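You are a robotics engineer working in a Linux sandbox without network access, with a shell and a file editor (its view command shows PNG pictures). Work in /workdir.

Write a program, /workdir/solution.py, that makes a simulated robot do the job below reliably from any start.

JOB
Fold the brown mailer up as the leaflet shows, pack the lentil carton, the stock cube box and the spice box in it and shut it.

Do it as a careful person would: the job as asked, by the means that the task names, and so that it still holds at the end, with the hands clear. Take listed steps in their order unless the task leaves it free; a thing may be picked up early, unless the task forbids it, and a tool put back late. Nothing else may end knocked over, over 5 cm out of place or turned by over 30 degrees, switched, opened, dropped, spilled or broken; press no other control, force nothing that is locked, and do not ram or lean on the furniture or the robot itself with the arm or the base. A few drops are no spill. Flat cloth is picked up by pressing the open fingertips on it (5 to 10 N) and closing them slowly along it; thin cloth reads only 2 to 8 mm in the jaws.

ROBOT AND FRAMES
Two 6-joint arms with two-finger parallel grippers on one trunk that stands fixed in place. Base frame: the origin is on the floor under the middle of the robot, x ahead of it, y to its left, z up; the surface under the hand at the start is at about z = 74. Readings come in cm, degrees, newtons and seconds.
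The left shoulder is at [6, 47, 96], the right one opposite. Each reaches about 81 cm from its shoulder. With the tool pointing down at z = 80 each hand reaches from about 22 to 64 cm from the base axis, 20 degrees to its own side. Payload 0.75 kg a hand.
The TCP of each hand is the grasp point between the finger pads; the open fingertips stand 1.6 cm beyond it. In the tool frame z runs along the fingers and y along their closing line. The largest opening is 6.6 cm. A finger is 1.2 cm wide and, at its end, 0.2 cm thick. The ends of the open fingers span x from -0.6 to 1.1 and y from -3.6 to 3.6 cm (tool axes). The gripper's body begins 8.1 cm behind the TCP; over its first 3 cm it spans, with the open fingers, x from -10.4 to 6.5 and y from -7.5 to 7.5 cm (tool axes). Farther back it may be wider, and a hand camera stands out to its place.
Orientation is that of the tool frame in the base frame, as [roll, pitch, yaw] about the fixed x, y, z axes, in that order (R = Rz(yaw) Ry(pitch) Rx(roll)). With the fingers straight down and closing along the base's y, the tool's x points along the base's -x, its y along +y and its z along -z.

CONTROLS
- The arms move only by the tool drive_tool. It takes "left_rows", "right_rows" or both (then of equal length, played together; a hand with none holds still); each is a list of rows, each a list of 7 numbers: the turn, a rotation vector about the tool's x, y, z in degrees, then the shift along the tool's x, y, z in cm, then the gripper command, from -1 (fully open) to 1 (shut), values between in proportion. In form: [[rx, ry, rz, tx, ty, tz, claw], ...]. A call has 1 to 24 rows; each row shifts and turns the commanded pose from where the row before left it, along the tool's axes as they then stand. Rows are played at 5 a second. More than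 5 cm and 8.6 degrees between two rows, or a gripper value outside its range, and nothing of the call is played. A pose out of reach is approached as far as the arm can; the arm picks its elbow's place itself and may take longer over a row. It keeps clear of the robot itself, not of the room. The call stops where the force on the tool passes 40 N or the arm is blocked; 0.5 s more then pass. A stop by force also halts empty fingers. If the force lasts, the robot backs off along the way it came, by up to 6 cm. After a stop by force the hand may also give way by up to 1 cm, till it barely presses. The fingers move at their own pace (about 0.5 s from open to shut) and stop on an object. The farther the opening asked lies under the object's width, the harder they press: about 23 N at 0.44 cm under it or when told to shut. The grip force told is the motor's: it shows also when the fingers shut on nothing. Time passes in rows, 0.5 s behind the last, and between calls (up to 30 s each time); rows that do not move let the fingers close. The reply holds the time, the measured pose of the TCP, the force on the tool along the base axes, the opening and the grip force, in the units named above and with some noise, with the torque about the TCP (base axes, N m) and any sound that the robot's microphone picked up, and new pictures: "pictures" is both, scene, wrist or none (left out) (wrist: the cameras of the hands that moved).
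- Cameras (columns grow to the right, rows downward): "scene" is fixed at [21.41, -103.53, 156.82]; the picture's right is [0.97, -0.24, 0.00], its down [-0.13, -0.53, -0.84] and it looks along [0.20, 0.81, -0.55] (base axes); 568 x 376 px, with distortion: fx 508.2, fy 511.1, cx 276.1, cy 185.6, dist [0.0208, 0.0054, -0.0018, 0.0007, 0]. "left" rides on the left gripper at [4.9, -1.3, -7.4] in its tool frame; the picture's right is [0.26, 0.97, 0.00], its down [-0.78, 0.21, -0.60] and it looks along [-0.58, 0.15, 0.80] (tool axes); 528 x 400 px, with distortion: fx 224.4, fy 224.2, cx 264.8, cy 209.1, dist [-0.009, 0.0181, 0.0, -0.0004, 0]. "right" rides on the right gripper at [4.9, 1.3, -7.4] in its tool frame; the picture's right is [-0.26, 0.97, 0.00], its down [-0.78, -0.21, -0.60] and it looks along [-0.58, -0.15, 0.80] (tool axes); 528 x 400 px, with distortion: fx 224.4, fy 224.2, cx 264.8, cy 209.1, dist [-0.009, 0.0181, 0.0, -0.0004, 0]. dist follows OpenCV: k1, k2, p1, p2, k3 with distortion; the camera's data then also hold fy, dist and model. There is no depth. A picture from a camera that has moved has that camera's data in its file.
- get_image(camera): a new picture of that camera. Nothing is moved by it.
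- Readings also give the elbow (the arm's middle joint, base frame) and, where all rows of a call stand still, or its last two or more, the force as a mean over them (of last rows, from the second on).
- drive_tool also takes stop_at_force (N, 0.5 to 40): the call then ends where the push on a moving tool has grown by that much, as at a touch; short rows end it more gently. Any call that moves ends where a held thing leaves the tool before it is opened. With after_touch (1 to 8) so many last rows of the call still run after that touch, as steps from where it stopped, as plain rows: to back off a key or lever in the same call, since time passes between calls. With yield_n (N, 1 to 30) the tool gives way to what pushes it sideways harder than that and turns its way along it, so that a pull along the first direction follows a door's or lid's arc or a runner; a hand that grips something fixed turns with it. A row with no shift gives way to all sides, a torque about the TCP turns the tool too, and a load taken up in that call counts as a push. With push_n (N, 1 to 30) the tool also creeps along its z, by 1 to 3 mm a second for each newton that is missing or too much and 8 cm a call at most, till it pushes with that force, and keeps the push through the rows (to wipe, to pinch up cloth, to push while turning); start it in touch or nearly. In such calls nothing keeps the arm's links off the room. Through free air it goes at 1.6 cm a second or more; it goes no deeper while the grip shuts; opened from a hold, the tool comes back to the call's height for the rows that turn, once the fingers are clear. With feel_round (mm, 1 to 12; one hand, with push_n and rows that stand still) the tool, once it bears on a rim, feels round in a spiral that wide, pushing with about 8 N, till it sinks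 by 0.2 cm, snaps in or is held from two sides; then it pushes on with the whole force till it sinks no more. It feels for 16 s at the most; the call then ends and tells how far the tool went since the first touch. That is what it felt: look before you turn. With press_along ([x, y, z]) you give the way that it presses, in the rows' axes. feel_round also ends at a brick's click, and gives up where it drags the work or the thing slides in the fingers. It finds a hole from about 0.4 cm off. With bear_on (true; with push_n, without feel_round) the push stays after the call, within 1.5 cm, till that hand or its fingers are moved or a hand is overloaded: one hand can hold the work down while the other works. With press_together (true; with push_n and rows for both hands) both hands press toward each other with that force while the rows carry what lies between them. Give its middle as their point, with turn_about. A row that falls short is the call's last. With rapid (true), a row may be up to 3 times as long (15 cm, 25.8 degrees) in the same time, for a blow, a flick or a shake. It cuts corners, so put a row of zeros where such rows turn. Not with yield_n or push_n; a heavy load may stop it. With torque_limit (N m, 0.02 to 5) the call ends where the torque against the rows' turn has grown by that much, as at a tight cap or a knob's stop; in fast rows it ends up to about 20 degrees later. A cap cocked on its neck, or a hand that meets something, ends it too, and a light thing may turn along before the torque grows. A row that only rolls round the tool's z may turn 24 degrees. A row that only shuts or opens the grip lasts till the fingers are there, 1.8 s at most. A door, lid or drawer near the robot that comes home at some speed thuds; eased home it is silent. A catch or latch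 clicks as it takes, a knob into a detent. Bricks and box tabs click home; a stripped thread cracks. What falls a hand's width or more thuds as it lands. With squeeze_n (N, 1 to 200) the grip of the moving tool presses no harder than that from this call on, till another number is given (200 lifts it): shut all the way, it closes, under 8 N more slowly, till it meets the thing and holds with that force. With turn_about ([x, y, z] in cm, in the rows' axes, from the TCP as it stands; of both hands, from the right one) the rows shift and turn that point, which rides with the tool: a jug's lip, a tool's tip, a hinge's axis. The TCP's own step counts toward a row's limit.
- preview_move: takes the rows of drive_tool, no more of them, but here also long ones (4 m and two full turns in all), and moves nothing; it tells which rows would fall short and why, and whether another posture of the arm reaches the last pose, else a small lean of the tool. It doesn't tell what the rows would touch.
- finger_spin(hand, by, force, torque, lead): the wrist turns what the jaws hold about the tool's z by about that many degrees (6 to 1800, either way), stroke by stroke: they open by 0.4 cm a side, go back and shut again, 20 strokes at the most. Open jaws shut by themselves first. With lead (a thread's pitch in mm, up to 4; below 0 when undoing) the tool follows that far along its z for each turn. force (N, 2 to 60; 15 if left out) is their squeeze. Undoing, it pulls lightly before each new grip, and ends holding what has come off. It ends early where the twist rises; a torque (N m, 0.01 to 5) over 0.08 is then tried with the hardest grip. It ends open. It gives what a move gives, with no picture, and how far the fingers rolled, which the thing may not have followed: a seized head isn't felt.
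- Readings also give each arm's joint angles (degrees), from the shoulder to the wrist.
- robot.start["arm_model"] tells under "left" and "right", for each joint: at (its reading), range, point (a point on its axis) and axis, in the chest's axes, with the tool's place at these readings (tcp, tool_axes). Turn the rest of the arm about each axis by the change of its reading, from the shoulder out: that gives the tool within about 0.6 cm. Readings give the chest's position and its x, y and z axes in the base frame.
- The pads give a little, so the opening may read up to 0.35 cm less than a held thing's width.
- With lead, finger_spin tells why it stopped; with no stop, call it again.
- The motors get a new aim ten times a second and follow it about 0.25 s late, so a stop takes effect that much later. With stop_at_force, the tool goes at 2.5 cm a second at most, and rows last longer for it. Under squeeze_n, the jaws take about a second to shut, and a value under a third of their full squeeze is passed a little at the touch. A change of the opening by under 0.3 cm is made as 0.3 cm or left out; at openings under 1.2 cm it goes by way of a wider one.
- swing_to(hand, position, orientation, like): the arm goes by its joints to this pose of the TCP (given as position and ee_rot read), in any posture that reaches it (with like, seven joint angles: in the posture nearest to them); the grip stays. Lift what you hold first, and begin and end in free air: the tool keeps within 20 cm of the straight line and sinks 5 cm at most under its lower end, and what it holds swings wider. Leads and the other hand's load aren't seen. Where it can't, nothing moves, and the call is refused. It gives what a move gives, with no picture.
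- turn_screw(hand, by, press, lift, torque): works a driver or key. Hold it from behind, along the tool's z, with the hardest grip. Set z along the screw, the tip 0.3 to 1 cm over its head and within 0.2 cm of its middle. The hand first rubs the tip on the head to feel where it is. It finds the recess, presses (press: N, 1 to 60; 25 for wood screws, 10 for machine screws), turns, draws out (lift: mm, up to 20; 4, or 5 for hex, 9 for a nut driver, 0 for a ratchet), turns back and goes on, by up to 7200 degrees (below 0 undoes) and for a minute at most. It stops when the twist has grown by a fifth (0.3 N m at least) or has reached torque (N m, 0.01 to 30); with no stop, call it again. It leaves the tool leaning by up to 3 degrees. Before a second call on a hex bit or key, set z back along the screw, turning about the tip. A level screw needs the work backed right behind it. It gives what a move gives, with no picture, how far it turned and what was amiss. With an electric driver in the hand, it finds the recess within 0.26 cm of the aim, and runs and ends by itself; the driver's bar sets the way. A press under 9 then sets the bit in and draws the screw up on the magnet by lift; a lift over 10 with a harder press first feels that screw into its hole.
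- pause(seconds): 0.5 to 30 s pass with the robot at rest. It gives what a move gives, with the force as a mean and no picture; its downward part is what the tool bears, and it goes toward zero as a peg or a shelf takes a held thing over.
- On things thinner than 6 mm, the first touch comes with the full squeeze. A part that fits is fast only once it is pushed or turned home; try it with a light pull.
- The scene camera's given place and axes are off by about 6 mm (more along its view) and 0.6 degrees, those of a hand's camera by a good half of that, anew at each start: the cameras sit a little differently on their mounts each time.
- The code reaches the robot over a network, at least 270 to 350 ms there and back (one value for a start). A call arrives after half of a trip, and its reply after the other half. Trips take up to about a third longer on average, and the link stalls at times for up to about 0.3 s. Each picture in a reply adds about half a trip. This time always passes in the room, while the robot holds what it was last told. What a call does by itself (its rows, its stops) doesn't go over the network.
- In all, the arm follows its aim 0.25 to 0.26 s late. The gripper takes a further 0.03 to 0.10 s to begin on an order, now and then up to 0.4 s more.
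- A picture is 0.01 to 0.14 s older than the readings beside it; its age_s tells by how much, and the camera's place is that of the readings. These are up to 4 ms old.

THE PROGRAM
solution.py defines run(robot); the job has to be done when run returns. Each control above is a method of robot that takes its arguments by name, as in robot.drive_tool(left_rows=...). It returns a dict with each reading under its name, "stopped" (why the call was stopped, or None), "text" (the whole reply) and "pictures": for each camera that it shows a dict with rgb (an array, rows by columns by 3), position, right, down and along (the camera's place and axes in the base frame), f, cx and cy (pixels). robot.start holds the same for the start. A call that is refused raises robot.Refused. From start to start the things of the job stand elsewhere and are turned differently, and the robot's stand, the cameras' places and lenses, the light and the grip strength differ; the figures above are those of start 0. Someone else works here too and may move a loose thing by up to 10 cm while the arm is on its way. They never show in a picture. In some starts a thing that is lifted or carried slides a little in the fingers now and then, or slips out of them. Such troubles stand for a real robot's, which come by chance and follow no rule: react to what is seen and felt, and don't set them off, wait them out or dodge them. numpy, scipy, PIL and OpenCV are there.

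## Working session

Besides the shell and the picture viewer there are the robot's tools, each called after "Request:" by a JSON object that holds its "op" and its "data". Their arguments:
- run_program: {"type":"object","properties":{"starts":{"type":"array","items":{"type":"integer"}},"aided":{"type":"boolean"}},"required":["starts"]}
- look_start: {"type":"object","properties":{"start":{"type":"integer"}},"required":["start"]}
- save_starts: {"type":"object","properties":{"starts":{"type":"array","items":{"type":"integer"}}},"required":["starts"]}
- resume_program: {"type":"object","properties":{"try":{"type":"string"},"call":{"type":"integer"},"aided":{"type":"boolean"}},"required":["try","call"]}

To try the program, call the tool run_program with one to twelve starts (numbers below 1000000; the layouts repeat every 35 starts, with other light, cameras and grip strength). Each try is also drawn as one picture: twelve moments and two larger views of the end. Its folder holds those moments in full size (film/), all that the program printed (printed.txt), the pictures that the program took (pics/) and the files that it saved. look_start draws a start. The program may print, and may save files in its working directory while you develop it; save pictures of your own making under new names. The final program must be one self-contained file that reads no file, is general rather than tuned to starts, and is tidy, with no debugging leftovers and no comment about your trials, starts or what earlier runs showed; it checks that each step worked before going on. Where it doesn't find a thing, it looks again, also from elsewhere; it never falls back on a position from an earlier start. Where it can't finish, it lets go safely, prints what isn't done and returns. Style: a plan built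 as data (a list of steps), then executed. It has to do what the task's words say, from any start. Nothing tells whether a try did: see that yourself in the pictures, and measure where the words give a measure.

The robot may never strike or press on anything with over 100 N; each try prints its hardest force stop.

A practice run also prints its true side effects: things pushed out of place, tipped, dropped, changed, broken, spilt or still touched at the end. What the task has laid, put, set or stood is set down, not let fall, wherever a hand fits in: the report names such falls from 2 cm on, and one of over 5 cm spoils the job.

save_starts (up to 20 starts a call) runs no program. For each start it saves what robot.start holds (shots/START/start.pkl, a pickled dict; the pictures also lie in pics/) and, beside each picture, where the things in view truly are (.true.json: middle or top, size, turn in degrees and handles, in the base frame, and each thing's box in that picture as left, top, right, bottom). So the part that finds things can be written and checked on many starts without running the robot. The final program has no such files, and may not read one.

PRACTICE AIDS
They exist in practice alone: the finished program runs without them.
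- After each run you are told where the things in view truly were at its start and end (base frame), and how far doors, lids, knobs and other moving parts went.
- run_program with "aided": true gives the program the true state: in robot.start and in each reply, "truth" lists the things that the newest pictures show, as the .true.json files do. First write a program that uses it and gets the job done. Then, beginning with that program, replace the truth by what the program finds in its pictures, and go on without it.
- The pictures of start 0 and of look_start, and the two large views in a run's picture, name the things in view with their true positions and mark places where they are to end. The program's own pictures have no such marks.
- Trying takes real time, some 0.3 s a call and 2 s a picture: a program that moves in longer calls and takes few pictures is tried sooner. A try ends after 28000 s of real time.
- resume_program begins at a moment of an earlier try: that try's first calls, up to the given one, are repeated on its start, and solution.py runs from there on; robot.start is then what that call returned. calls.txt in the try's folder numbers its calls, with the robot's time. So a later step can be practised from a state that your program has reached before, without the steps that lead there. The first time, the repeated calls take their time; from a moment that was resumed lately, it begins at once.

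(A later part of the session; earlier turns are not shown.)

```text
truly, at the start (base frame, cm): brown mailer middle [33.1, 7.0, 74.1], turned -109.0 degrees; lentil carton middle [43.2, 32.8, 74.9], turned -73.0 degrees; brown mailer inside top [33.4, 6.8, 74.3], turned -109.0 degrees; stock cube box middle [54.7, 22.4, 74.9], turned -110.0 degrees; spice box middle [61.4, -12.5, 74.9], turned -73.0 degrees; brown mailer left inner wall middle [39.2, 25.1, 74.1], turned to 0.0 degrees (shut 90.0, open 0.0); brown mailer left wall top middle [38.1, 22.1, 74.1], turned to 0.0 degrees (shut 90.0, open 0.0); brown mailer left outer wall middle [37.1, 19.0, 74.1], turned to -0.0 degrees (shut 90.0, open 0.0); yoghurt maker cover middle [34.2, 56.0, 79.6], turned 180.0 degrees; brown mailer left front ear middle [28.7, 21.2, 74.1], turned to -0.0 degrees (shut 90.0, open 0.0); brown mailer left back ear middle [45.1, 15.7, 74.1], turned to 0.0 degrees (shut 90.0, open 0.0); brown mailer right outer wall middle [29.0, -5.1, 74.1], turned to -0.0 degrees (shut 90.0, open 0.0); brown mailer right wall top middle [28.0, -8.2, 74.1], turned to 0.0 degrees (shut 90.0, open 0.0); brown mailer right front ear middle [21.0, -1.8, 74.1], turned to -0.0 degrees (shut 90.0, open 0.0); brown mailer right inner wall middle [27.0, -11.2, 74.1], turned to 0.0 degrees (shut 90.0, open 0.0); brown mailer right back ear middle [37.4, -7.3, 74.1], turned to 0.0 degrees (shut 90.0, open 0.0)
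truly, at the end (base frame, cm): brown mailer right wall top middle [37.9, -8.4, 80.0], turned to 83.8 degrees (shut 90.0, open 0.0); brown mailer left wall top middle [38.1, 10.7, 80.0], turned to 83.9 degrees (shut 90.0, open 0.0); brown mailer right outer wall middle [37.9, -8.7, 77.1], turned to 89.6 degrees (shut 90.0, open 0.0); brown mailer left outer wall middle [38.1, 11.0, 77.1], turned to 89.6 degrees (shut 90.0, open 0.0); brown mailer right inner wall middle [37.9, -8.0, 77.2], turned to 95.5 degrees (shut 90.0, open 0.0); brown mailer left inner wall middle [38.1, 10.3, 77.2], turned to 95.3 degrees (shut 90.0, open 0.0); brown mailer right lid wing middle [37.9, -7.3, 77.6], turned to 95.8 degrees (shut 90.0, open 0.0); brown mailer left lid wing middle [38.1, 9.7, 77.6], turned to 93.3 degrees (shut 90.0, open 0.0); eight-sided hub middle [26.0, -38.5, 77.9], turned -90.0 degrees; brown mailer lid middle [38.0, 1.2, 79.7], turned to 91.0 degrees (shut 90.0, open 0.0); brown mailer front wall middle [32.1, 1.2, 77.0], turned to 89.1 degrees (shut 90.0, open 0.0); brown mailer tuck flap middle [32.4, 1.2, 76.9], turned to 88.6 degrees (shut 90.0, open 0.0); marble foot middle [40.0, -38.5, 76.7], turned -90.0 degrees; brown mailer back wall middle [43.9, 1.1, 77.1], turned to 91.3 degrees (shut 90.0, open 0.0); yoghurt maker cover middle [34.2, 56.0, 79.6], turned 180.0 degrees; square post middle [54.5, -43.0, 75.2], turned -98.0 degrees
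truly, parts that move: brown mailer left inner wall turns from 90 (shut) to 0 (open) degrees: 0 at the start, 0 to 109.3 on the way, 95.3 at the end; brown mailer left wall top turns from 90 (shut) to 0 (open) degrees: 0 at the start, -1 to 98.9 on the way, 83.9 at the end; brown mailer left outer wall turns from 90 (shut) to 0 (open) degrees: -0 at the start, -0.2 to 90.6 on the way, 89.6 at the end; brown mailer left front ear turns from 90 (shut) to 0 (open) degrees: -0 at the start, -29.1 to 163.2 on the way, 89.5 at the end; brown mailer left back ear turns from 90 (shut) to 0 (open) degrees: 0 at the start, -38.6 to 162 on the way, 89.5 at the end; brown mailer right outer wall turns from 90 (shut) to 0 (open) degrees: -0 at the start, -0.2 to 90.5 on the way, 89.6 at the end; brown mailer right wall top turns from 90 (shut) to 0 (open) degrees: 0 at the start, -0.1 to 98.8 on the way, 83.8 at the end; brown mailer right front ear turns from 90 (shut) to 0 (open) degrees: -0 at the start, -36.2 to 160.8 on the way, 89.5 at the end
The mailer is folded, packed and shut.

start 1009: the program ran to its end; ended at 1370 s after 668 calls; force stops 0; side effects: none; picture: runs/079_start1009/film.png
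truly, at the start (base frame, cm): brown mailer middle [34.7, 2.4, 74.1], turned -95.0 degrees; lentil carton middle [42.7, 31.7, 74.9], turned -101.0 degrees; brown mailer inside top [35.1, 2.4, 74.3], turned -95.0 degrees; stock cube box middle [48.9, 19.6, 74.9], turned -114.0 degrees; spice box middle [56.3, -22.9, 74.9], turned -73.0 degrees; brown mailer right outer wall middle [33.6, -10.3, 74.1], turned to -0.0 degrees (shut 90.0, open 0.0); brown mailer right wall top middle [33.3, -13.5, 74.1], turned to 0.0 degrees (shut 90.0, open 0.0); brown mailer right back ear middle [42.3, -10.4, 74.1], turned to 0.0 degrees (shut 90.0, open 0.0); brown mailer right front ear middle [25.0, -8.9, 74.1], turned to -0.0 degrees (shut 90.0, open 0.0); brown mailer right inner wall middle [33.1, -16.7, 74.1], turned to 0.0 degrees (shut 90.0, open 0.0); brown mailer back wall middle [43.5, 1.7, 74.1], turned to -0.0 degrees (shut 90.0, open 0.0); brown mailer front wall middle [25.9, 3.1, 74.1], turned to 0.0 degrees (shut 90.0, open 0.0); brown mailer right lid wing middle [51.3, -9.8, 74.1], turned to 0.0 degrees (shut 90.0, open 0.0); brown mailer left inner wall middle [36.3, 21.5, 74.1], turned to 0.0 degrees (shut 90.0, open 0.0); brown mailer lid middle [52.1, 1.0, 74.1], turned to -0.0 degrees (shut 90.0, open 0.0); brown mailer left wall top middle [36.0, 18.3, 74.1], turned to 0.0 degrees (shut 90.0, open 0.0)
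truly, at the end (base frame, cm): brown mailer right wall top middle [39.0, -8.4, 80.0], turned to 83.4 degrees (shut 90.0, open 0.0); brown mailer left wall top middle [39.1, 10.7, 80.0], turned to 85.2 degrees (shut 90.0, open 0.0); brown mailer right outer wall middle [39.0, -8.7, 77.1], turned to 89.6 degrees (shut 90.0, open 0.0); brown mailer left outer wall middle [39.2, 11.0, 77.1], turned to 89.5 degrees (shut 90.0, open 0.0); brown mailer right inner wall middle [39.0, -8.0, 77.2], turned to 95.9 degrees (shut 90.0, open 0.0); brown mailer right lid wing middle [39.0, -7.3, 77.6], turned to 96.2 degrees (shut 90.0, open 0.0); brown mailer left inner wall middle [39.1, 10.3, 77.2], turned to 94.1 degrees (shut 90.0, open 0.0); brown mailer left lid wing middle [39.1, 9.7, 77.6], turned to 94.2 degrees (shut 90.0, open 0.0); eight-sided hub middle [26.0, -38.5, 77.9], turned -90.0 degrees; brown mailer lid middle [39.1, 1.2, 79.8], turned to 90.6 degrees (shut 90.0, open 0.0); brown mailer front wall middle [33.1, 1.2, 77.0], turned to 89.1 degrees (shut 90.0, open 0.0); brown mailer tuck flap middle [33.4, 1.2, 77.0], turned to 89.0 degrees (shut 90.0, open 0.0); marble foot middle [40.0, -38.5, 76.7], turned -90.0 degrees; brown mailer back wall middle [44.9, 1.1, 77.1], turned to 91.3 degrees (shut 90.0, open 0.0); square post middle [54.5, -43.0, 75.2], turned -98.0 degrees; yoghurt maker cover middle [34.2, 56.0, 79.6], turned 180.0 degrees
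truly, parts that move: brown mailer right outer wall turns from 90 (shut) to 0 (open) degrees: -0 at the start, -0.2 to 90.5 on the way, 89.6 at the end; brown mailer right wall top turns from 90 (shut) to 0 (open) degrees: 0 at the start, -0.2 to 98.9 on the way, 83.4 at the end; brown mailer right back ear turns from 90 (shut) to 0 (open) degrees: 0 at the start, -14.1 to 161.3 on the way, 89.5 at the end; brown mailer right front ear turns from 90 (shut) to 0 (open) degrees: -0 at the start, -35.6 to 158.8 on the way, 89.5 at the end; brown mailer right inner wall turns from 90 (shut) to 0 (open) degrees: 0 at the start, 0 to 106.1 on the way, 95.9 at the end; brown mailer back wall turns from 90 (shut) to 0 (open) degrees: -0 at the start, -0 to 148.4 on the way, 91.3 at the end; brown mailer front wall turns from 90 (shut) to 0 (open) degrees: 0 at the start, 0 to 148.4 on the way, 89.1 at the end; brown mailer right lid wing turns from 90 (shut) to 0 (open) degrees: 0 at the start, -1.6 to 169.2 on the way, 96.2 at the end
The mailer is folded, packed and shut.

start 1010: the program ran to its end; ended at 1384 s after 691 calls; force stops 0; side effects: none; picture: runs/079_start1010/film.png
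truly, at the start (base frame, cm): brown mailer middle [30.8, 0.0, 74.1], turned -113.0 degrees; lentil carton middle [42.0, 25.5, 74.9], turned -116.0 degrees; brown mailer inside top [31.1, -0.2, 74.3], turned -113.0 degrees; stock cube box middle [54.9, 18.8, 74.9], turned -66.0 degrees; spice box middle [52.2, -23.8, 74.9], turned -127.0 degrees; brown mailer right back ear middle [34.0, -14.5, 74.1], turned to 0.0 degrees (shut 90.0, open 0.0); brown mailer right outer wall middle [25.8, -11.7, 74.1], turned to -0.0 degrees (shut 90.0, open 0.0); brown mailer right wall top middle [24.5, -14.7, 74.1], turned to 0.0 degrees (shut 90.0, open 0.0); brown mailer right inner wall middle [23.2, -17.6, 74.1], turned to 0.0 degrees (shut 90.0, open 0.0); brown mailer right lid wing middle [42.7, -16.9, 74.1], turned to 0.0 degrees (shut 90.0, open 0.0); brown mailer back wall middle [38.9, -3.5, 74.1], turned to -0.0 degrees (shut 90.0, open 0.0); brown mailer lid middle [46.8, -6.9, 74.1], turned to -0.0 degrees (shut 90.0, open 0.0); brown mailer left front ear middle [27.6, 14.5, 74.1], turned to -0.0 degrees (shut 90.0, open 0.0); brown mailer left wall top middle [37.1, 14.7, 74.1], turned to 0.0 degrees (shut 90.0, open 0.0); brown mailer left outer wall middle [35.8, 11.7, 74.1], turned to -0.0 degrees (shut 90.0, open 0.0); brown mailer left inner wall middle [38.3, 17.6, 74.1], turned to 0.0 degrees (shut 90.0, open 0.0)
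truly, at the end (base frame, cm): brown mailer right wall top middle [37.3, -8.3, 80.0], turned to 83.3 degrees (shut 90.0, open 0.0); brown mailer left wall top middle [39.0, 10.7, 80.0], turned to 85.6 degrees (shut 90.0, open 0.0); brown mailer right outer wall middle [37.2, -8.6, 77.1], turned to 89.6 degrees (shut 90.0, open 0.0); brown mailer right inner wall middle [37.3, -7.9, 77.2], turned to 95.9 degrees (shut 90.0, open 0.0); brown mailer right lid wing middle [37.4, -7.3, 77.6], turned to 95.0 degrees (shut 90.0, open 0.0); brown mailer left outer wall middle [39.1, 11.0, 77.1], turned to 89.5 degrees (shut 90.0, open 0.0); brown mailer left inner wall middle [39.0, 10.3, 77.2], turned to 93.7 degrees (shut 90.0, open 0.0); brown mailer left lid wing middle [38.9, 9.8, 77.6], turned to 92.1 degrees (shut 90.0, open 0.0); eight-sided hub middle [26.0, -38.5, 77.9], turned -90.0 degrees; brown mailer lid middle [38.2, 1.2, 79.7], turned to 91.0 degrees (shut 90.0, open 0.0); brown mailer front wall middle [32.2, 1.7, 77.0], turned to 89.1 degrees (shut 90.0, open 0.0); brown mailer tuck flap middle [32.5, 1.7, 76.9], turned to 88.6 degrees (shut 90.0, open 0.0); marble foot middle [40.0, -38.5, 76.7], turned -90.0 degrees; brown mailer back wall middle [44.0, 0.6, 77.1], turned to 91.3 degrees (shut 90.0, open 0.0); yoghurt maker cover middle [34.2, 56.0, 79.6], turned 180.0 degrees; square post middle [54.5, -43.0, 75.2], turned -98.0 degrees
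truly, parts that move: brown mailer right back ear turns from 90 (shut) to 0 (open) degrees: 0 at the start, -13.4 to 161.5 on the way, 89.5 at the end; brown mailer right outer wall turns from 90 (shut) to 0 (open) degrees: -0 at the start, -0.2 to 90.5 on the way, 89.6 at the end; brown mailer right wall top turns from 90 (shut) to 0 (open) degrees: 0 at the start, -0.1 to 98.9 on the way, 83.3 at the end; brown mailer right inner wall turns from 90 (shut) to 0 (open) degrees: 0 at the start, 0 to 109.4 on the way, 95.9 at the end; brown mailer right lid wing turns from 90 (shut) to 0 (open) degrees: 0 at the start, -1.5 to 165.3 on the way, 95 at the end; brown mailer back wall turns from 90 (shut) to 0 (open) degrees: -0 at the start, -0.6 to 148.1 on the way, 91.3 at the end; brown mailer lid turns from 90 (shut) to 0 (open) degrees: -0 at the start, -4.9 to 91 on the way, 91 at the end; brown mailer left front ear turns from 90 (shut) to 0 (open) degrees: -0 at the start, -28.4 to 164.3 on the way, 89.8 at the end
The mailer is folded, packed and shut.

start 1011: the program ran to its end; ended at 1372 s after 681 calls; force stops 0; side effects: none; picture: runs/079_start1011/film.png
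truly, at the start (base frame, cm): brown mailer middle [33.7, -4.3, 74.1], turned -92.0 degrees; lentil carton middle [49.2, 29.7, 74.9], turned -79.0 degrees; brown mailer inside top [34.1, -4.4, 74.3], turned -92.0 degrees; stock cube box middle [55.6, 17.4, 74.9], turned -89.0 degrees; spice box middle [52.9, -26.2, 74.9], turned -94.0 degrees; brown mailer right outer wall middle [33.2, -17.1, 74.1], turned to -0.0 degrees (shut 90.0, open 0.0); brown mailer right back ear middle [41.9, -16.8, 74.1], turned to 0.0 degrees (shut 90.0, open 0.0); brown mailer right wall top middle [33.1, -20.3, 74.1], turned to 0.0 degrees (shut 90.0, open 0.0); brown mailer right inner wall middle [32.9, -23.5, 74.1], turned to 0.0 degrees (shut 90.0, open 0.0); brown mailer left inner wall middle [34.5, 14.8, 74.1], turned to 0.0 degrees (shut 90.0, open 0.0); brown mailer left wall top middle [34.4, 11.6, 74.1], turned to 0.0 degrees (shut 90.0, open 0.0); brown mailer left outer wall middle [34.2, 8.4, 74.1], turned to -0.0 degrees (shut 90.0, open 0.0); brown mailer right front ear middle [24.6, -16.1, 74.1], turned to -0.0 degrees (shut 90.0, open 0.0); brown mailer left front ear middle [25.5, 8.1, 74.1], turned to -0.0 degrees (shut 90.0, open 0.0); brown mailer right lid wing middle [50.8, -15.9, 74.1], turned to 0.0 degrees (shut 90.0, open 0.0); brown mailer back wall middle [42.5, -4.7, 74.1], turned to -0.0 degrees (shut 90.0, open 0.0)
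truly, at the end (base frame, cm): brown mailer right wall top middle [37.2, -8.7, 80.0], turned to 83.1 degrees (shut 90.0, open 0.0); brown mailer left wall top middle [38.1, 10.3, 80.0], turned to 83.7 degrees (shut 90.0, open 0.0); brown mailer right outer wall middle [37.2, -9.0, 77.1], turned to 89.6 degrees (shut 90.0, open 0.0); brown mailer right inner wall middle [37.2, -8.3, 77.2], turned to 96.1 degrees (shut 90.0, open 0.0); brown mailer left outer wall middle [38.1, 10.7, 77.1], turned to 89.6 degrees (shut 90.0, open 0.0); brown mailer right lid wing middle [37.2, -7.7, 77.6], turned to 95.7 degrees (shut 90.0, open 0.0); brown mailer left inner wall middle [38.0, 10.0, 77.2], turned to 95.5 degrees (shut 90.0, open 0.0); brown mailer left lid wing middle [38.0, 9.4, 77.6], turned to 94.4 degrees (shut 90.0, open 0.0); eight-sided hub middle [26.0, -38.5, 77.9], turned -90.0 degrees; brown mailer lid middle [37.6, 0.8, 79.7], turned to 91.0 degrees (shut 90.0, open 0.0); brown mailer front wall middle [31.7, 1.1, 77.0], turned to 89.1 degrees (shut 90.0, open 0.0); brown mailer tuck flap middle [32.0, 1.1, 76.9], turned to 88.6 degrees (shut 90.0, open 0.0); marble foot middle [40.0, -38.5, 76.7], turned -90.0 degrees; brown mailer back wall middle [43.4, 0.5, 77.1], turned to 91.3 degrees (shut 90.0, open 0.0); yoghurt maker cover middle [34.2, 56.0, 79.6], turned 180.0 degrees; square post middle [54.5, -43.0, 75.2], turned -98.0 degrees
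truly, parts that move: brown mailer right outer wall turns from 90 (shut) to 0 (open) degrees: -0 at the start, -0.2 to 90.5 on the way, 89.6 at the end; brown mailer right back ear turns from 90 (shut) to 0 (open) degrees: 0 at the start, -15.8 to 160.3 on the way, 89.5 at the end; brown mailer right wall top turns from 90 (shut) to 0 (open) degrees: 0 at the start, 0 to 98.5 on the way, 83.1 at the end; brown mailer right inner wall turns from 90 (shut) to 0 (open) degrees: 0 at the start, 0 to 109 on the way, 96.1 at the end; brown mailer left inner wall turns from 90 (shut) to 0 (open) degrees: 0 at the start, 0 to 106.8 on the way, 95.5 at the end; brown mailer left wall top turns from 90 (shut) to 0 (open) degrees: 0 at the start, -0.1 to 98.8 on the way, 83.7 at the end; brown mailer left outer wall turns from 90 (shut) to 0 (open) degrees: -0 at the start, -0.2 to 90.6 on the way, 89.6 at the end; brown mailer right front ear turns from 90 (shut) to 0 (open) degrees: -0 at the start, -36.5 to 159.8 on the way, 89.5 at the end
The mailer is folded, packed and shut.
```

```bash
cd /workdir && sed -n 1660,1926p solution.py
```

```text
    cell.locked.add("flap")
    cell.felt.add("flap")
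    hand.go(*[on_flap(2, angle, pace=1.5) for angle in np.linspace(top, 62, 5)[1:]])
    hand.go(on_flap(2, 62, 3))
    hand.go(on_flap(2, 62, 3, back=6), hand.here((-3, -8, 0), back=6))
    hand.other.go(*leave_rim(hand.other))


def fold_wing(cell, name):
    """Sweeps a wing of the lid in, while the other hand holds the box down by the goods in it."""
    hand, holder, top = cell.hands[name], cell.hands[name].other, 165

    def behind(angle, gap=0.3, out=3.4, load=1.0, pace=2.5):
        force = load * np.interp(angle, (60, 120), (17, 12)) / out
        wing = panel_frames({"back": 90, "lid": 1.83 * force * cosd(angle), "right wing": angle})["right wing"]
        axes = (np.interp(angle, (0, 90, 140, 170), (105, 88, 72, 62)), 54, 0)
        return hand.at(wing.out((16.1, -8.72 - out, -gap)), axes, 0, pace, force * wing.R[:, 2])

    def on_goods(z, **more):
        return holder.at((-0.3, -0.7, z), (0, 19, 180), **more)

    way = [holder.at((-7, -14, 13), (30, 25, 180), 0), holder.at((-4, -2, 9), PACKING), on_goods(4)]
    holder.swing(way[0])
    holder.go(*way, on_goods(2.8), settle=0.15)
    holder.go(on_goods(2.25, pace=0.3), on_goods(2.25, push=-22 * Z))
    first = min(30, cell.angles.get(name + " wing", 0))
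    hand.swing(hand.at((2, -22, 15), (100, 54, 0)))
    hand.go(hand.at((4, -21, 13), (100, 54, 0), 0), behind(0, 2.2, 7.4, 0), behind(0, 2, load=0),
            behind(first, load=0, pace=1), *[behind(angle, pace=0.6) for angle in np.linspace(first + 10, top, 10)])
    let_set(cell, 3)
    if hand.shortfall < 1.4:
        cell.felt.add(name + " wing")
    hand.go(*[behind(angle, load=max(0, (angle - 95) / (top - 95)), pace=1.5) for angle in np.linspace(top, 80, 5)],
            behind(70, 1.5, load=0), hand.at((0, -18, 12), (90, 45, 0)), hand.at((-3, -22, 14), (90, 30, 0)))
    lift_off(holder, *reversed(way), holder.at((-8, -19, 15), (30, 25, 180)))


LID_Y, LID_LEAN = -1.0, 58  # where across the lid the fingers work, and how they lean there


def tuck_flap(hand, lid, rest):
    """Pinches the flap toward the lid and brings the lid down till the flap's edge is inside the front wall.

    The stiff crease of an upright lid backs the pinch.  A lid that has been down before is limp and would only fall,
    so its flap is pushed in low down, before the front wall, and drawn up over the rim from there.
    """
    def pinch(lid, flap, on_flap=3.0, on_lid=3.6, gap=0.0, off=0.0, push=(0, 0), pace=2.5):
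        frames = panel_frames({"back": 90, "lid": lid, "flap": flap})
        a = frames["flap"].out((23.18 + on_flap, LID_Y, -CARD / 2 - off))
        b = frames["lid"].out((23.18 - on_lid, LID_Y, -CARD / 2 - gap))
        axes = rot_y(-np.degrees(np.arctan2(b[2] - a[2], b[0] - a[0]))) @ posture(90, LID_LEAN, 180)
        return hand.at((a + b) / 2 + 0.5 * axes[:, 0], axes, min(WIDEST, np.linalg.norm(b - a)), pace,
                       frames["lid"].R @ (-push[0], 0, push[1]))

    def bend(flap, on_lid, gap):
        force = 0.072 * max(0, flap - FLAP_REST)
        lean = np.interp(flap, (FLAP_REST, 114), (-3, 2.5)) + force * (11.48 * cosd(flap) + 4.3) / 1.8
        return pinch(lid + lean, flap, 4.3, on_lid, gap, push=(force * sind(flap), force * cosd(flap)), pace=0.7)

    def approach(start):
        hand.go(start._replace(tip=Frame(3 * Z) @ start.tip), start)

    limp = "lid" in hand.cell.felt
    tight = 120 if limp else 128
    if limp:
        approach(pinch(lid, rest, 3.3, 2, 1.2, 1))
        hand.go(*[pinch(angle, rest, 3.3, 2, pace=0.9) for angle in (*np.arange(lid, 66, 9), 71)])
        hand.go(*[pinch(angle, flap, 3.3, gap=0.3, push=(min(3, 0.09 * (flap - rest)), 0), pace=0.5)
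                  for angle, flap in ((72, 70), (71, 80), (68, 90), (63, 99), (57, 110), (50, tight))])
    else:
        approach(pinch(lid - 3, FLAP_REST, 4.3, 0, 1.2, 1))
        hand.go(bend(FLAP_REST, 0.3, 1.2), bend(75, 1, 1.3), bend(88, 1.8, 1.3), bend(100, 2.4, 1), bend(114, 3, 0.4))
        hand.cell.felt.add("lid")
        hand.go(*[pinch(angle, np.interp(angle, (5, 25), (116, tight)), push=(3.5, 1.35), pace=0.9)
                  for angle in (*np.arange(lid + 5, 48, 9), 52)])
    for flap in (tight, tight + 8, tight + 16):
        hand.go(*[pinch(angle, flap, push=(push, 1.8), pace=0.5)
                  for angle, push in ((54, 3.5), (58, 3.5), (63, 3), (68, 2), (72, 1.5))])
        if hand.held_up < 0.7:
            return
        hand.go(pinch(52, flap, push=(3.5, 1.8), pace=0.5))
    raise Failed("the flap's edge does not go inside the front wall")


def shut_lid(cell):
    """Tucks the flap in, unless it is in already, and presses the lid home with one fingertip."""
    def on_lid(angle, opening=6, tilt=6, gap=0.15, pace=0.5, force=0):
        axes = rot_y(-tilt) @ posture(90, LID_LEAN, 180)
        spot = on_panel("lid", (20.18, LID_Y, -gap), back=90, lid=angle) + 0.5 * axes[:, 0]
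        return hand.at(spot, axes, opening, pace, -force * Z, finger=X)

    cell.locked -= {"lid", "flap"}
    cell.felt.discard("shut")
    tucked = cell.angles["lid"] > (56 if cell.angles["flap"] > 85 else 66)
    hand, lid = cell.hands["right"], min(90, cell.angles["lid"])
    hand.swing(hand.at((3, -12, 24), (90, LID_LEAN, 180)))
    if not tucked:
        hand.other.go(*press_rim(hand.other, 18, lean=LID_LEAN, spread=5))
        tuck_flap(hand, lid, np.clip(cell.angles["flap"], 45, 70))
        hand.go(on_lid(72, 4.2, 28, force=2), on_lid(72, 5.2, 18, force=2), on_lid(74, 6, 10, force=2))
        hand.other.go(*leave_rim(hand.other))
    else:
        hand.go(on_lid(lid, gap=4, pace=2.5), on_lid(lid, gap=1))
    hand.go(*[on_lid(angle, force=2) for angle in (80, 87) if angle > lid])
    for force in (5, 9, 14):
        hand.go(on_lid(90, force=force))
        let_set(cell, 3)
        if hand.held_up < 0:
            cell.felt.add("shut")
            break
    hand.go(on_lid(90, gap=1, pace=0.4), on_lid(90, gap=6, pace=2.5), hand.at((-3, -16, 17), (90, LID_LEAN, 180)))


# ---------------------------------------------------------------- the plan

class Step(NamedTuple):
    """What to do, how to tell that it worked, and how far (cm, degrees) the mailer may lie from its place for it."""
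    words: str
    action: Callable
    arguments: tuple
    check: Callable
    tries: int = 3
    slack: tuple = (4, 15)


def folded(**ranges):
    """A check that these creases stand at angles within (least, usual, most)."""
    ranges = {name.replace("_", " "): angles for name, angles in ranges.items()}

    def check(cell, extra=()):
        look(cell, {name: usual for name, (_, usual, _) in ranges.items()}, extra)
        return all(least <= cell.angles[name] <= most for name, (least, _, most) in ranges.items())
    return check


def creased(name, **ranges):
    """A check for a crease that shows badly in pictures, so that the fingers must also have felt it give."""
    return lambda cell: folded(**ranges)(cell) and name in cell.felt


def turned_in(name):
    """A check of this side's ears, with one more picture from where the front one is not seen on edge."""
    def check(cell):
        cell.hands[name].swing(cell.hands[name].at((2, -22, 14), (100, 15, 0)))
        return folded(**{f"{name} {wall} ear": TURNED_IN for wall in ("front", "back")})(cell, [cell.picture(name)])
    return check


def placed(place, distance=1.3, angle=3):
    def check(cell):
        look(cell)
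        return near(cell.box, on_table(*place), distance, angle)
    return check


def is_locked(cell):
    """Whether both sides stand; from then on the box's body is known to be square and its lid upright."""
    if not folded(left_outer=SQUARE, right_outer=SQUARE)(cell):
        return False
    cell.angles = {name: 90 for name in PANELS if name.endswith(("front", "back", "ear", "outer", "top", "inner"))}
    cell.angles["lid"] = 0
    cell.locked = set(cell.angles)
    return True


def goods_steps(words, action, check, goods):
    return [Step(words.format(good.name), action, (good,), partial(check, good=good), 4) for good in goods]


# Where the mailer has to lie for the hands to reach: x, y and turn in the base frame.
FIRST_PLACE, SECOND_PLACE, THIRD_PLACE, PACKING_PLACE = (33.8, 1.5, 14), (42.2, 3.8, 1), (41.5, 10.5, 0), (38.5, 1, 0)
CLOSE = (1.7, 6)

# Least, usual and most angle of a crease.
LIFTED, STANDING, TURNED_IN, SQUARE = (10, 16, 40), (70, 83, 100), (55, 93, 120), (80, 90, 98)
RIM_TOP, RIM_INSIDE, WING_IN = (50, 88, 120), (60, 92, 130), (42, 95, 130)

PLAN = [
    Step("find the blank", survey, (), is_surveyed),
    *goods_steps("set the {} aside", set_aside, is_aside, GOODS),
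    Step("slide the blank between the hands", drag_blank, (FIRST_PLACE,), placed(FIRST_PLACE), 7),
    Step("lift the right side's edge", lift_edge, ("right", 0, -21.97, 42), folded(right_inner=LIFTED), 5, CLOSE),
    Step("lift the right front ear", lift_edge, ("right", -8.6, -15.03, 40), folded(right_front_ear=LIFTED), 5, CLOSE),
    Step("lift the left side's edge", lift_edge, ("left", 0, -21.97, 42), folded(left_inner=LIFTED), 5, CLOSE),
    Step("lift the left back ear", lift_edge, ("left", 8.6, -15.03, 37), folded(left_back_ear=LIFTED), 5, CLOSE),
    Step("raise the back wall", raise_wall, ("left", "back", 28, ((-3, 0), (70, 35, 0), 5)),
         folded(back=STANDING, lid=(-15, 0, 15), left_back_ear=(-40, 0, 40), right_back_ear=(-40, -10, 40)), 3, CLOSE),
    Step("slide the blank outward", drag_blank, (SECOND_PLACE,), placed(SECOND_PLACE), 7),
    Step("raise the front wall", raise_wall, ("right", "front", 5, ((-1.2, -1), (82, 20, 0), 3.6)),
         folded(front=STANDING, left_front_ear=(-40, -5, 40), right_front_ear=(-40, 0, 40))),
    Step("fold the right ears in", fold_ears, ("right",), turned_in("right")),
    Step("fold the left ears in", fold_ears, ("left",), turned_in("left")),
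    Step("push the walls upright", square_walls, (), folded(front=(76, 88, 98), back=SQUARE)),
    Step("roll the left side in", roll_side, ("left",),
         creased("left tabs", left_outer=SQUARE, left_top=RIM_TOP, left_inner=RIM_INSIDE), 4),
    Step("slide the box to the left", slide_box, (THIRD_PLACE,), placed(THIRD_PLACE, 1.5, 4), 4),
    Step("roll the right side in", roll_side, ("right",),
         creased("right tabs", right_outer=SQUARE, right_top=RIM_TOP, right_inner=RIM_INSIDE), 4),
    Step("press the sides home", seat_sides, (), is_locked),
    Step("slide the box between the hands", slide_box, (PACKING_PLACE,), placed(PACKING_PLACE), 4),
    *goods_steps("pack the {}", pack, is_packed, (LENTILS, STOCK)),
    Step("make room between them", make_gap, (), has_gap),
    *goods_steps("pack the {}", pack, is_packed, (SPICE,)),
    Step("make room for the wings", close_up, (), has_room_for_wings, 6),
    Step("crease the tuck flap", bend_flap, (), creased("flap", flap=(45, FLAP_REST, 75))),
    Step("fold the left wing in", fold_wing, ("left",), creased("left wing", left_wing=WING_IN)),
    Step("fold the right wing in", fold_wing, ("right",), creased("right wing", right_wing=WING_IN)),
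    Step("set the box straight", slide_box, (PACKING_PLACE,), placed(PACKING_PLACE, 1.5, 4), 4),
    Step("shut the lid", shut_lid, (), creased("shut", lid=(85, 90, 180), flap=(75, 90, 180)), 4, (1.7, 4.5)),
]


def lower_load(hand):
    """Brings a good that is still in the fingers down till it rests on something."""
    good, hand.holds = hand.holds, None
    if good and hand.arm.width > good.width - 1:
        hand.go(hand.here((0.65 - hand.fingertip(Y)[2]) * Z, pace=0.5), stop_at_force=10)


def back_off(cell):
    """Lets go of everything and draws both hands back into free air, the one that holds the mailer down last."""
    for hand in sorted(cell.hands.values(), key=lambda hand: hand.name not in cell.moved):
        if hand.is_clear:
            continue
        for move in (lambda: lower_load(hand),
                     lambda: hand.go(hand.here(opening=WIDEST), squeeze_n=200),
                     lambda: hand.go(hand.here(0.5 * Z, pace=0.5), hand.here(0.5 * Z, back=7)),
                     lambda: hand.go(hand.here((0, -4, max(0, 13 - hand.fingertip(Y)[2]))))):
            with suppress(Failed, cell.robot.Refused):
                move()


def carry_out(cell, step, placing=None):
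    """Does a step till its check passes; returns what was amiss if it never does.

    If the mailer has left its place meanwhile, the last step that placed it is done again first.
    """
    trouble = None
    for _ in range(step.tries):
        if placing and not near(cell.box, on_table(*placing.arguments[0]), *step.slack):
            carry_out(cell, placing)
        trouble = "it does not look right"
        try:
            step.action(cell, *step.arguments)
        except (Failed, cell.robot.Refused) as error:
            trouble = str(error)
            back_off(cell)
        try:
            if step.check(cell):
                return None
        except (Failed, cell.robot.Refused) as error:
            trouble = str(error)
            back_off(cell)
    return trouble


def run(robot):
    cell, placing = Cell(robot), None
    for number, step in enumerate(PLAN):
        places = step.action in (drag_blank, slide_box)
        trouble = carry_out(cell, step, None if places else placing)
        if trouble:
            print(f"Could not {step.words}: {trouble}.")
            print("Not done: " + "; ".join(left.words for left in PLAN[number:]) + ".")
            return
        placing = step if places else placing
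    print("The mailer is folded, packed and shut.")
```

```bash
cd /workdir && sed -n 640,860p solution.py; cat runs/079_start1006/printed.txt | head -30; tail -50 runs/079_start1006/calls.txt | cut -c1-200
```

```text
        The hands pass their n-th goals together, and wait at sharp corners, which the trailing arm would cut.
        """
        rows = {hand: [] for hand in paths}
        last = {hand: (self.planned_tip(hand), self.arms[hand].opening, self.arms[hand].push) for hand in paths}
        speeds = np.zeros((len(paths), 3))
        for index in range(max(map(len, paths.values()))):
            goals = {hand: path[min(index, len(path) - 1)] for hand, path in paths.items()}
            count = 1
            for hand, goal in goals.items():
                tip, _, push = last[hand]
                swing = np.linalg.norm(rotvec(tip.R.T @ goal.tip.R)) / min(7.0, 2 + 3 * goal.pace)
                travel = np.linalg.norm(goal.tip.p - tip.p) / goal.pace
                count = max(count, int(np.ceil(max(travel, swing, np.linalg.norm(goal.push - push) / 3) - 1e-6)))
            before, speeds = speeds, np.array([goal.tip.p - last[hand][0].p for hand, goal in goals.items()]) / count
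            jolt = np.minimum(np.linalg.norm(speeds - before, axis=1), 1.4 * np.linalg.norm(before, axis=1)).max()
            for hand, goal in goals.items():
                tip, opening, push = last[hand]
                rows[hand] += [last[hand]] * int(jolt / 1.3)
                last[hand] = (goal.tip, opening if goal.opening is None else goal.opening, goal.push)
                rows[hand] += [(tip.toward(goal.tip, share), last[hand][1], push + share * (goal.push - push))
                               for share in np.arange(1, count + 1) / count]
        return rows

    def play(self, commands, carrying=False, **options):
        """Sends the hands through these commanded (frame, opening) pairs.

        Card may slide out of the fingers on the way, which stops both arms; they then go on as they were told.
        """
        slips = 0
        while any(commands.values()):
            rows = {hand + "_rows": [self.arms[hand].row_to(*command) for command in frames[:24]]
                    for hand, frames in commands.items()}
            reply = self.take(self.robot.drive_tool(pictures="none", **rows, **options))
            played = 24
            if reply["stopped"] or "out of reach" in reply["text"]:
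                slid = re.search(r"row (\d+).*held thing left", reply["stopped"] or "")
                slips += 1
                if carrying or not slid or slips > 20:
                    self.forget_aims()
                    raise Stopped(reply["stopped"] or "a pose was out of reach")
                played = int(slid.group(1)) - 1
                for hand, arm in self.arms.items():
                    try:
                        self.command(hand, commands[hand][played][0] if hand in commands else arm.command, arm.joints)
                    except self.robot.Refused:
                        arm.command = arm.command_for(arm.joints, 0, np.zeros(3))
            commands = {hand: frames[played:] for hand, frames in commands.items()}

    def command(self, hand, frame, like):
        """Goes there by the joints, which also tells exactly what pose the arm is commanded to."""
        for _ in range(3):
            reply = self.take(self.robot.swing_to(hand=hand, position=frame.p.tolist(),
                                                  orientation=roll_pitch_yaw(frame.R),
                                                  like=np.insert(like, 2, 0).tolist()))
            if "held thing left" not in (reply["stopped"] or ""):
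                break
        self.arms[hand].command = frame
        if reply["stopped"]:
            self.forget_aims()
            raise Stopped(reply["stopped"])

    def move(self, settle=0, **given):
        """Moves through a list of goals for each hand named, leading each joint by its friction."""
        paths = {hand: given.pop(hand) for hand in HANDS if hand in given}
        commands, ends, self.moved = {}, {}, tuple(paths)
        for hand, rows in self.sample_paths(paths).items():
            arm, commands[hand] = self.arms[hand], []
            joints, lag = arm.aim, arm.lag
            for tip, opening, push in rows:
                new, miss = arm.joints_for(tip, joints)
                if miss > 0.5:
                    raise Failed(f"the {hand} hand cannot reach {np.round(tip.p, 1)}")
                joints, lag = new, arm.lead(lag, joints, new)
                commands[hand].append((arm.command_for(joints, lag, push), opening))
            ends[hand] = (joints, lag, push)
        for hand, end in ends.items():
            self.arms[hand].aim, self.arms[hand].lag, self.arms[hand].push = end
        self.play(commands, **given)
        if settle:
            self.settle(paths, settle)

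    def swing(self, hand, tip, wrist=1):
        """Goes there through free air, in the posture with the wrist bent that way."""
        arm = self.arms[hand]
        joints = arm.posture_for(tip, wrist)
        if joints is None:
            raise Failed(f"the {hand} hand cannot reach {np.round(tip.p, 1)}")
        lag = arm.lead(0, arm.joints, joints)
        self.command(hand, arm.command_for(joints, lag, np.zeros(3)), joints)
        arm.aim, arm.lag, arm.push = joints, lag, np.zeros(3)

    def forget_aims(self):
        """After a stop both arms are told to stay where they are."""
        for arm in self.arms.values():
            arm.aim, arm.lag, arm.push = arm.joints, np.zeros(6), np.zeros(3)
            arm.command = arm.command_for(arm.aim, arm.lag, arm.push)

    def settle(self, hands, tolerance):
        """Pushes the joints that friction has left short of their aim."""
        for _ in range(5):
            commands = {}
            for hand in hands:
                arm = self.arms[hand]
                if self.hands[hand].shortfall > tolerance:
                    short, friction = arm.aim - arm.joints, arm.friction(arm.aim)
                    leading = np.sign(short) * arm.lag > 0.6 * friction
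                    pushed = np.where(leading, arm.lag + short, 0.85 * np.sign(short) * friction)
                    arm.lag = np.clip(np.where(abs(short) > 0.04, pushed, arm.lag), -friction - 1, friction + 1)
                    commands[hand] = [(arm.command_for(arm.aim, arm.lag, arm.push), arm.opening)]
            if not commands:
                return
            self.play(commands)


def tool_axes(pointing, camera_side):
    """The tool's axes with the fingers pointing that way and the hand camera toward that side."""
    z = unit(pointing)
    y = unit(np.cross(z, camera_side))
    return np.array([np.cross(y, z), y, z]).T


def posture(heading, lean=0.0, roll=0.0):
    """Fingers leaning by `lean` toward `heading` with the camera behind them, then rolled about themselves."""
    return rot_z(heading) @ rot_y(-lean) @ np.diag([-1.0, 1, -1]) @ rot_z(roll)


MIRROR = np.diag([1.0, -1, 1])


class Hand:
    """One hand at the mailer.  Poses are written for the right hand and mirrored for the left."""

    def __init__(self, cell, name):
        self.cell, self.name, self.arm = cell, name, cell.arms[name]
        self.mirror = np.eye(3) if name == "right" else MIRROR
        self.holds = None

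    @property
    def other(self):
        return self.cell.hands["left" if self.name == "right" else "right"]

    def at(self, p, axes, opening=None, pace=2.5, push=(0, 0, 0), finger=None, frame=None):
        """A goal in the mailer's frame for the point between the tips, or for the tip that lies toward `finger`."""
        frame = frame or self.cell.box
        R = axes if np.ndim(axes) == 2 else posture(*axes)
        if finger is not None:
            p = p - np.sign(R[:, 1] @ finger) * R[:, 1] * opening / 2
        tip = Frame(self.mirror @ p, self.mirror @ R @ self.mirror)
        return Goal(frame @ tip, opening, pace, frame.R @ self.mirror @ push)

    def here(self, shift=(0, 0, 0), opening=None, pace=2.5, push=(0, 0, 0), back=0.0):
        """A goal next to the present aim: shifted in the mailer's axes, and drawn back along the fingers."""
        tip, axes = self.cell.planned_tip(self.name), self.cell.box.R @ self.mirror
        return Goal(Frame(tip.p + axes @ shift - back * tip.R[:, 2], tip.R), opening, pace, axes @ push)

    def fingertip(self, finger):
        """Where in the mailer's frame the tip is that lies toward `finger`."""
        tip = self.cell.box.inverse() @ self.arm.tip
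        side = np.sign(tip.R[:, 1] @ self.mirror @ finger)
        return self.mirror @ tip.out(side * Y * self.arm.width / 2)

    @property
    def is_over_box(self):
        return (abs(self.cell.box.into(self.arm.tip.p)) < (8, 13, 14)).all()

    @property
    def is_clear(self):
        """Whether the hand is empty and well away from the table and the mailer."""
        _, y, z = self.fingertip(Y)
        return not self.holds and z > 10 and y < -18

    @property
    def held_up(self):
        """How far above their aim the fingertips stand."""
        return self.arm.tip.p[2] - self.cell.planned_tip(self.name).p[2]

    @property
    def shortfall(self):
        return np.linalg.norm(self.arm.tip.p - self.cell.planned_tip(self.name).p)

    def go(self, *goals, **options):
        self.cell.move(**{self.name: goals}, **options)

    def swing(self, goal, wrist=1):
        self.cell.swing(self.name, goal.tip, wrist)


def both(cell, path, **options):
    """Moves both hands along the same path, mirrored."""
    cell.move(**{name: path(hand) for name, hand in cell.hands.items()}, **options)

# ---------------------------------------------------------------- finding the blank, and calibrating on it

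def top_view(picture, z, step):
    """The pixels of a grid on a level plane, with which of them the picture shows."""
    x, y = np.meshgrid(np.arange(5, 80, step), np.arange(-50, 50, step), indexing="ij")
    grid = np.stack([x, y, np.full_like(x, z)], axis=-1)
    pixels = picture.project(grid)
    return grid, pixels, picture.inside(pixels) & (picture.sample(picture.free, pixels) > 0.99)


def find_blank(pictures):
    """The place of the flat blank that best matches the brown in these pictures."""
    step, evidence = 0.5, 0
    for picture in pictures:
        grid, pixels, shown = top_view(picture, TABLE + CARD, step)
        brown = (picture.sample(picture.warmth, pixels) - picture.cool) / (picture.warm - picture.cool)
        brown[(abs(picture.sample(picture.green, pixels)) > 0.09) | (brown > 2.2)] = 0
        evidence = evidence + shown * np.clip(2 * brown - 1, -1, 1)
    evidence = np.pad(np.clip(evidence, -1, 1), 64).astype(np.float32)
    x, y = np.meshgrid(*[np.arange(-64, 65) * step] * 2, indexing="ij")
    best = (-1, None)
    for yaw in np.arange(-60, 61, 2.0):
        flat = np.stack([x, y, 0 * x], axis=-1) @ rot_z(yaw)
        card = np.any([in_panel(name, flat) for name in PANELS], axis=0).astype(np.uint8)
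        rim = cv2.dilate(card, np.ones((9, 9), np.uint8)) - card
        match = cv2.matchTemplate(evidence, card.astype(np.float32) - rim, cv2.TM_CCORR) / (card.sum() + rim.sum())
        index = np.unravel_index(match.argmax(), match.shape)
        if match[index] > best[0]:
            best = (match[index], on_table(*grid[index][:2], yaw))
Traceback (most recent call last):
  File "solution.py", line 1920, in run
    trouble = carry_out(cell, step, None if places else placing)
  File "solution.py", line 1903, in carry_out
    step.action(cell, *step.arguments)
    ~~~~~~~~~~~^^^^^^^^^^^^^^^^^^^^^^^
  File "solution.py", line 1763, in shut_lid
    hand.go(*[on_lid(angle, force=2) for angle in (80, 87) if angle > lid])
    ~~~~~~~^^^^^^^^^^^^^^^^^^^^^^^^^^^^^^^^^^^^^^^^^^^^^^^^^^^^^^^^^^^^^^^^
  File "solution.py", line 822, in go
    self.cell.move(**{self.name: goals}, **options)
    ~~~~~~~~~~~~~~^^^^^^^^^^^^^^^^^^^^^^^^^^^^^^^^^
  File "solution.py", line 715, in move
    ends[hand] = (joints, lag, push)
                               ^^^^
UnboundLocalError: cannot access local variable 'push' where it is not associated with a value
612 1232.7 s get_image
613 1233.1 s get_image
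614 1235.8 s swing_to
615 1239.7 s drive_tool
616 1242.5 s drive_tool
617 1244.7 s swing_to
618 1250.5 s drive_tool
619 1252.9 s drive_tool
620 1256.7 s pause
621 1261.1 s drive_tool
622 1266.6 s drive_tool
623 1269.0 s swing_to
624 1270.4 s drive_tool
625 1272.2 s swing_to
626 1273.6 s drive_tool
627 1274.0 s get_image
628 1274.5 s get_image
629 1275.0 s get_image
630 1278.2 s drive_tool
631 1280.4 s drive_tool
632 1281.8 s drive_tool
633 1284.8 s drive_tool
634 1286.7 s swing_to
635 1288.1 s drive_tool
636 1290.1 s swing_to
637 1291.5 s drive_tool
638 1291.8 s get_image
639 1292.3 s get_image
640 1292.8 s get_image
641 1295.6 s swing_to
642 1300.6 s drive_tool
643 1303.3 s drive_tool
644 1306.4 s drive_tool
645 1310.8 s drive_tool
646 1313.5 s drive_tool
647 1316.1 s drive_tool
648 1319.8 s drive_tool
649 1321.6 s drive_tool
650 1322.6 s drive_tool
651 1326.5 s pause
652 1330.3 s drive_tool
653 1332.9 s swing_to
654 1334.2 s drive_tool
655 1336.7 s swing_to
656 1338.0 s drive_tool
657 1338.3 s get_image
658 1338.8 s get_image
659 1339.3 s get_image
660 1342.3 s swing_to
661 1346.2 s drive_tool
```

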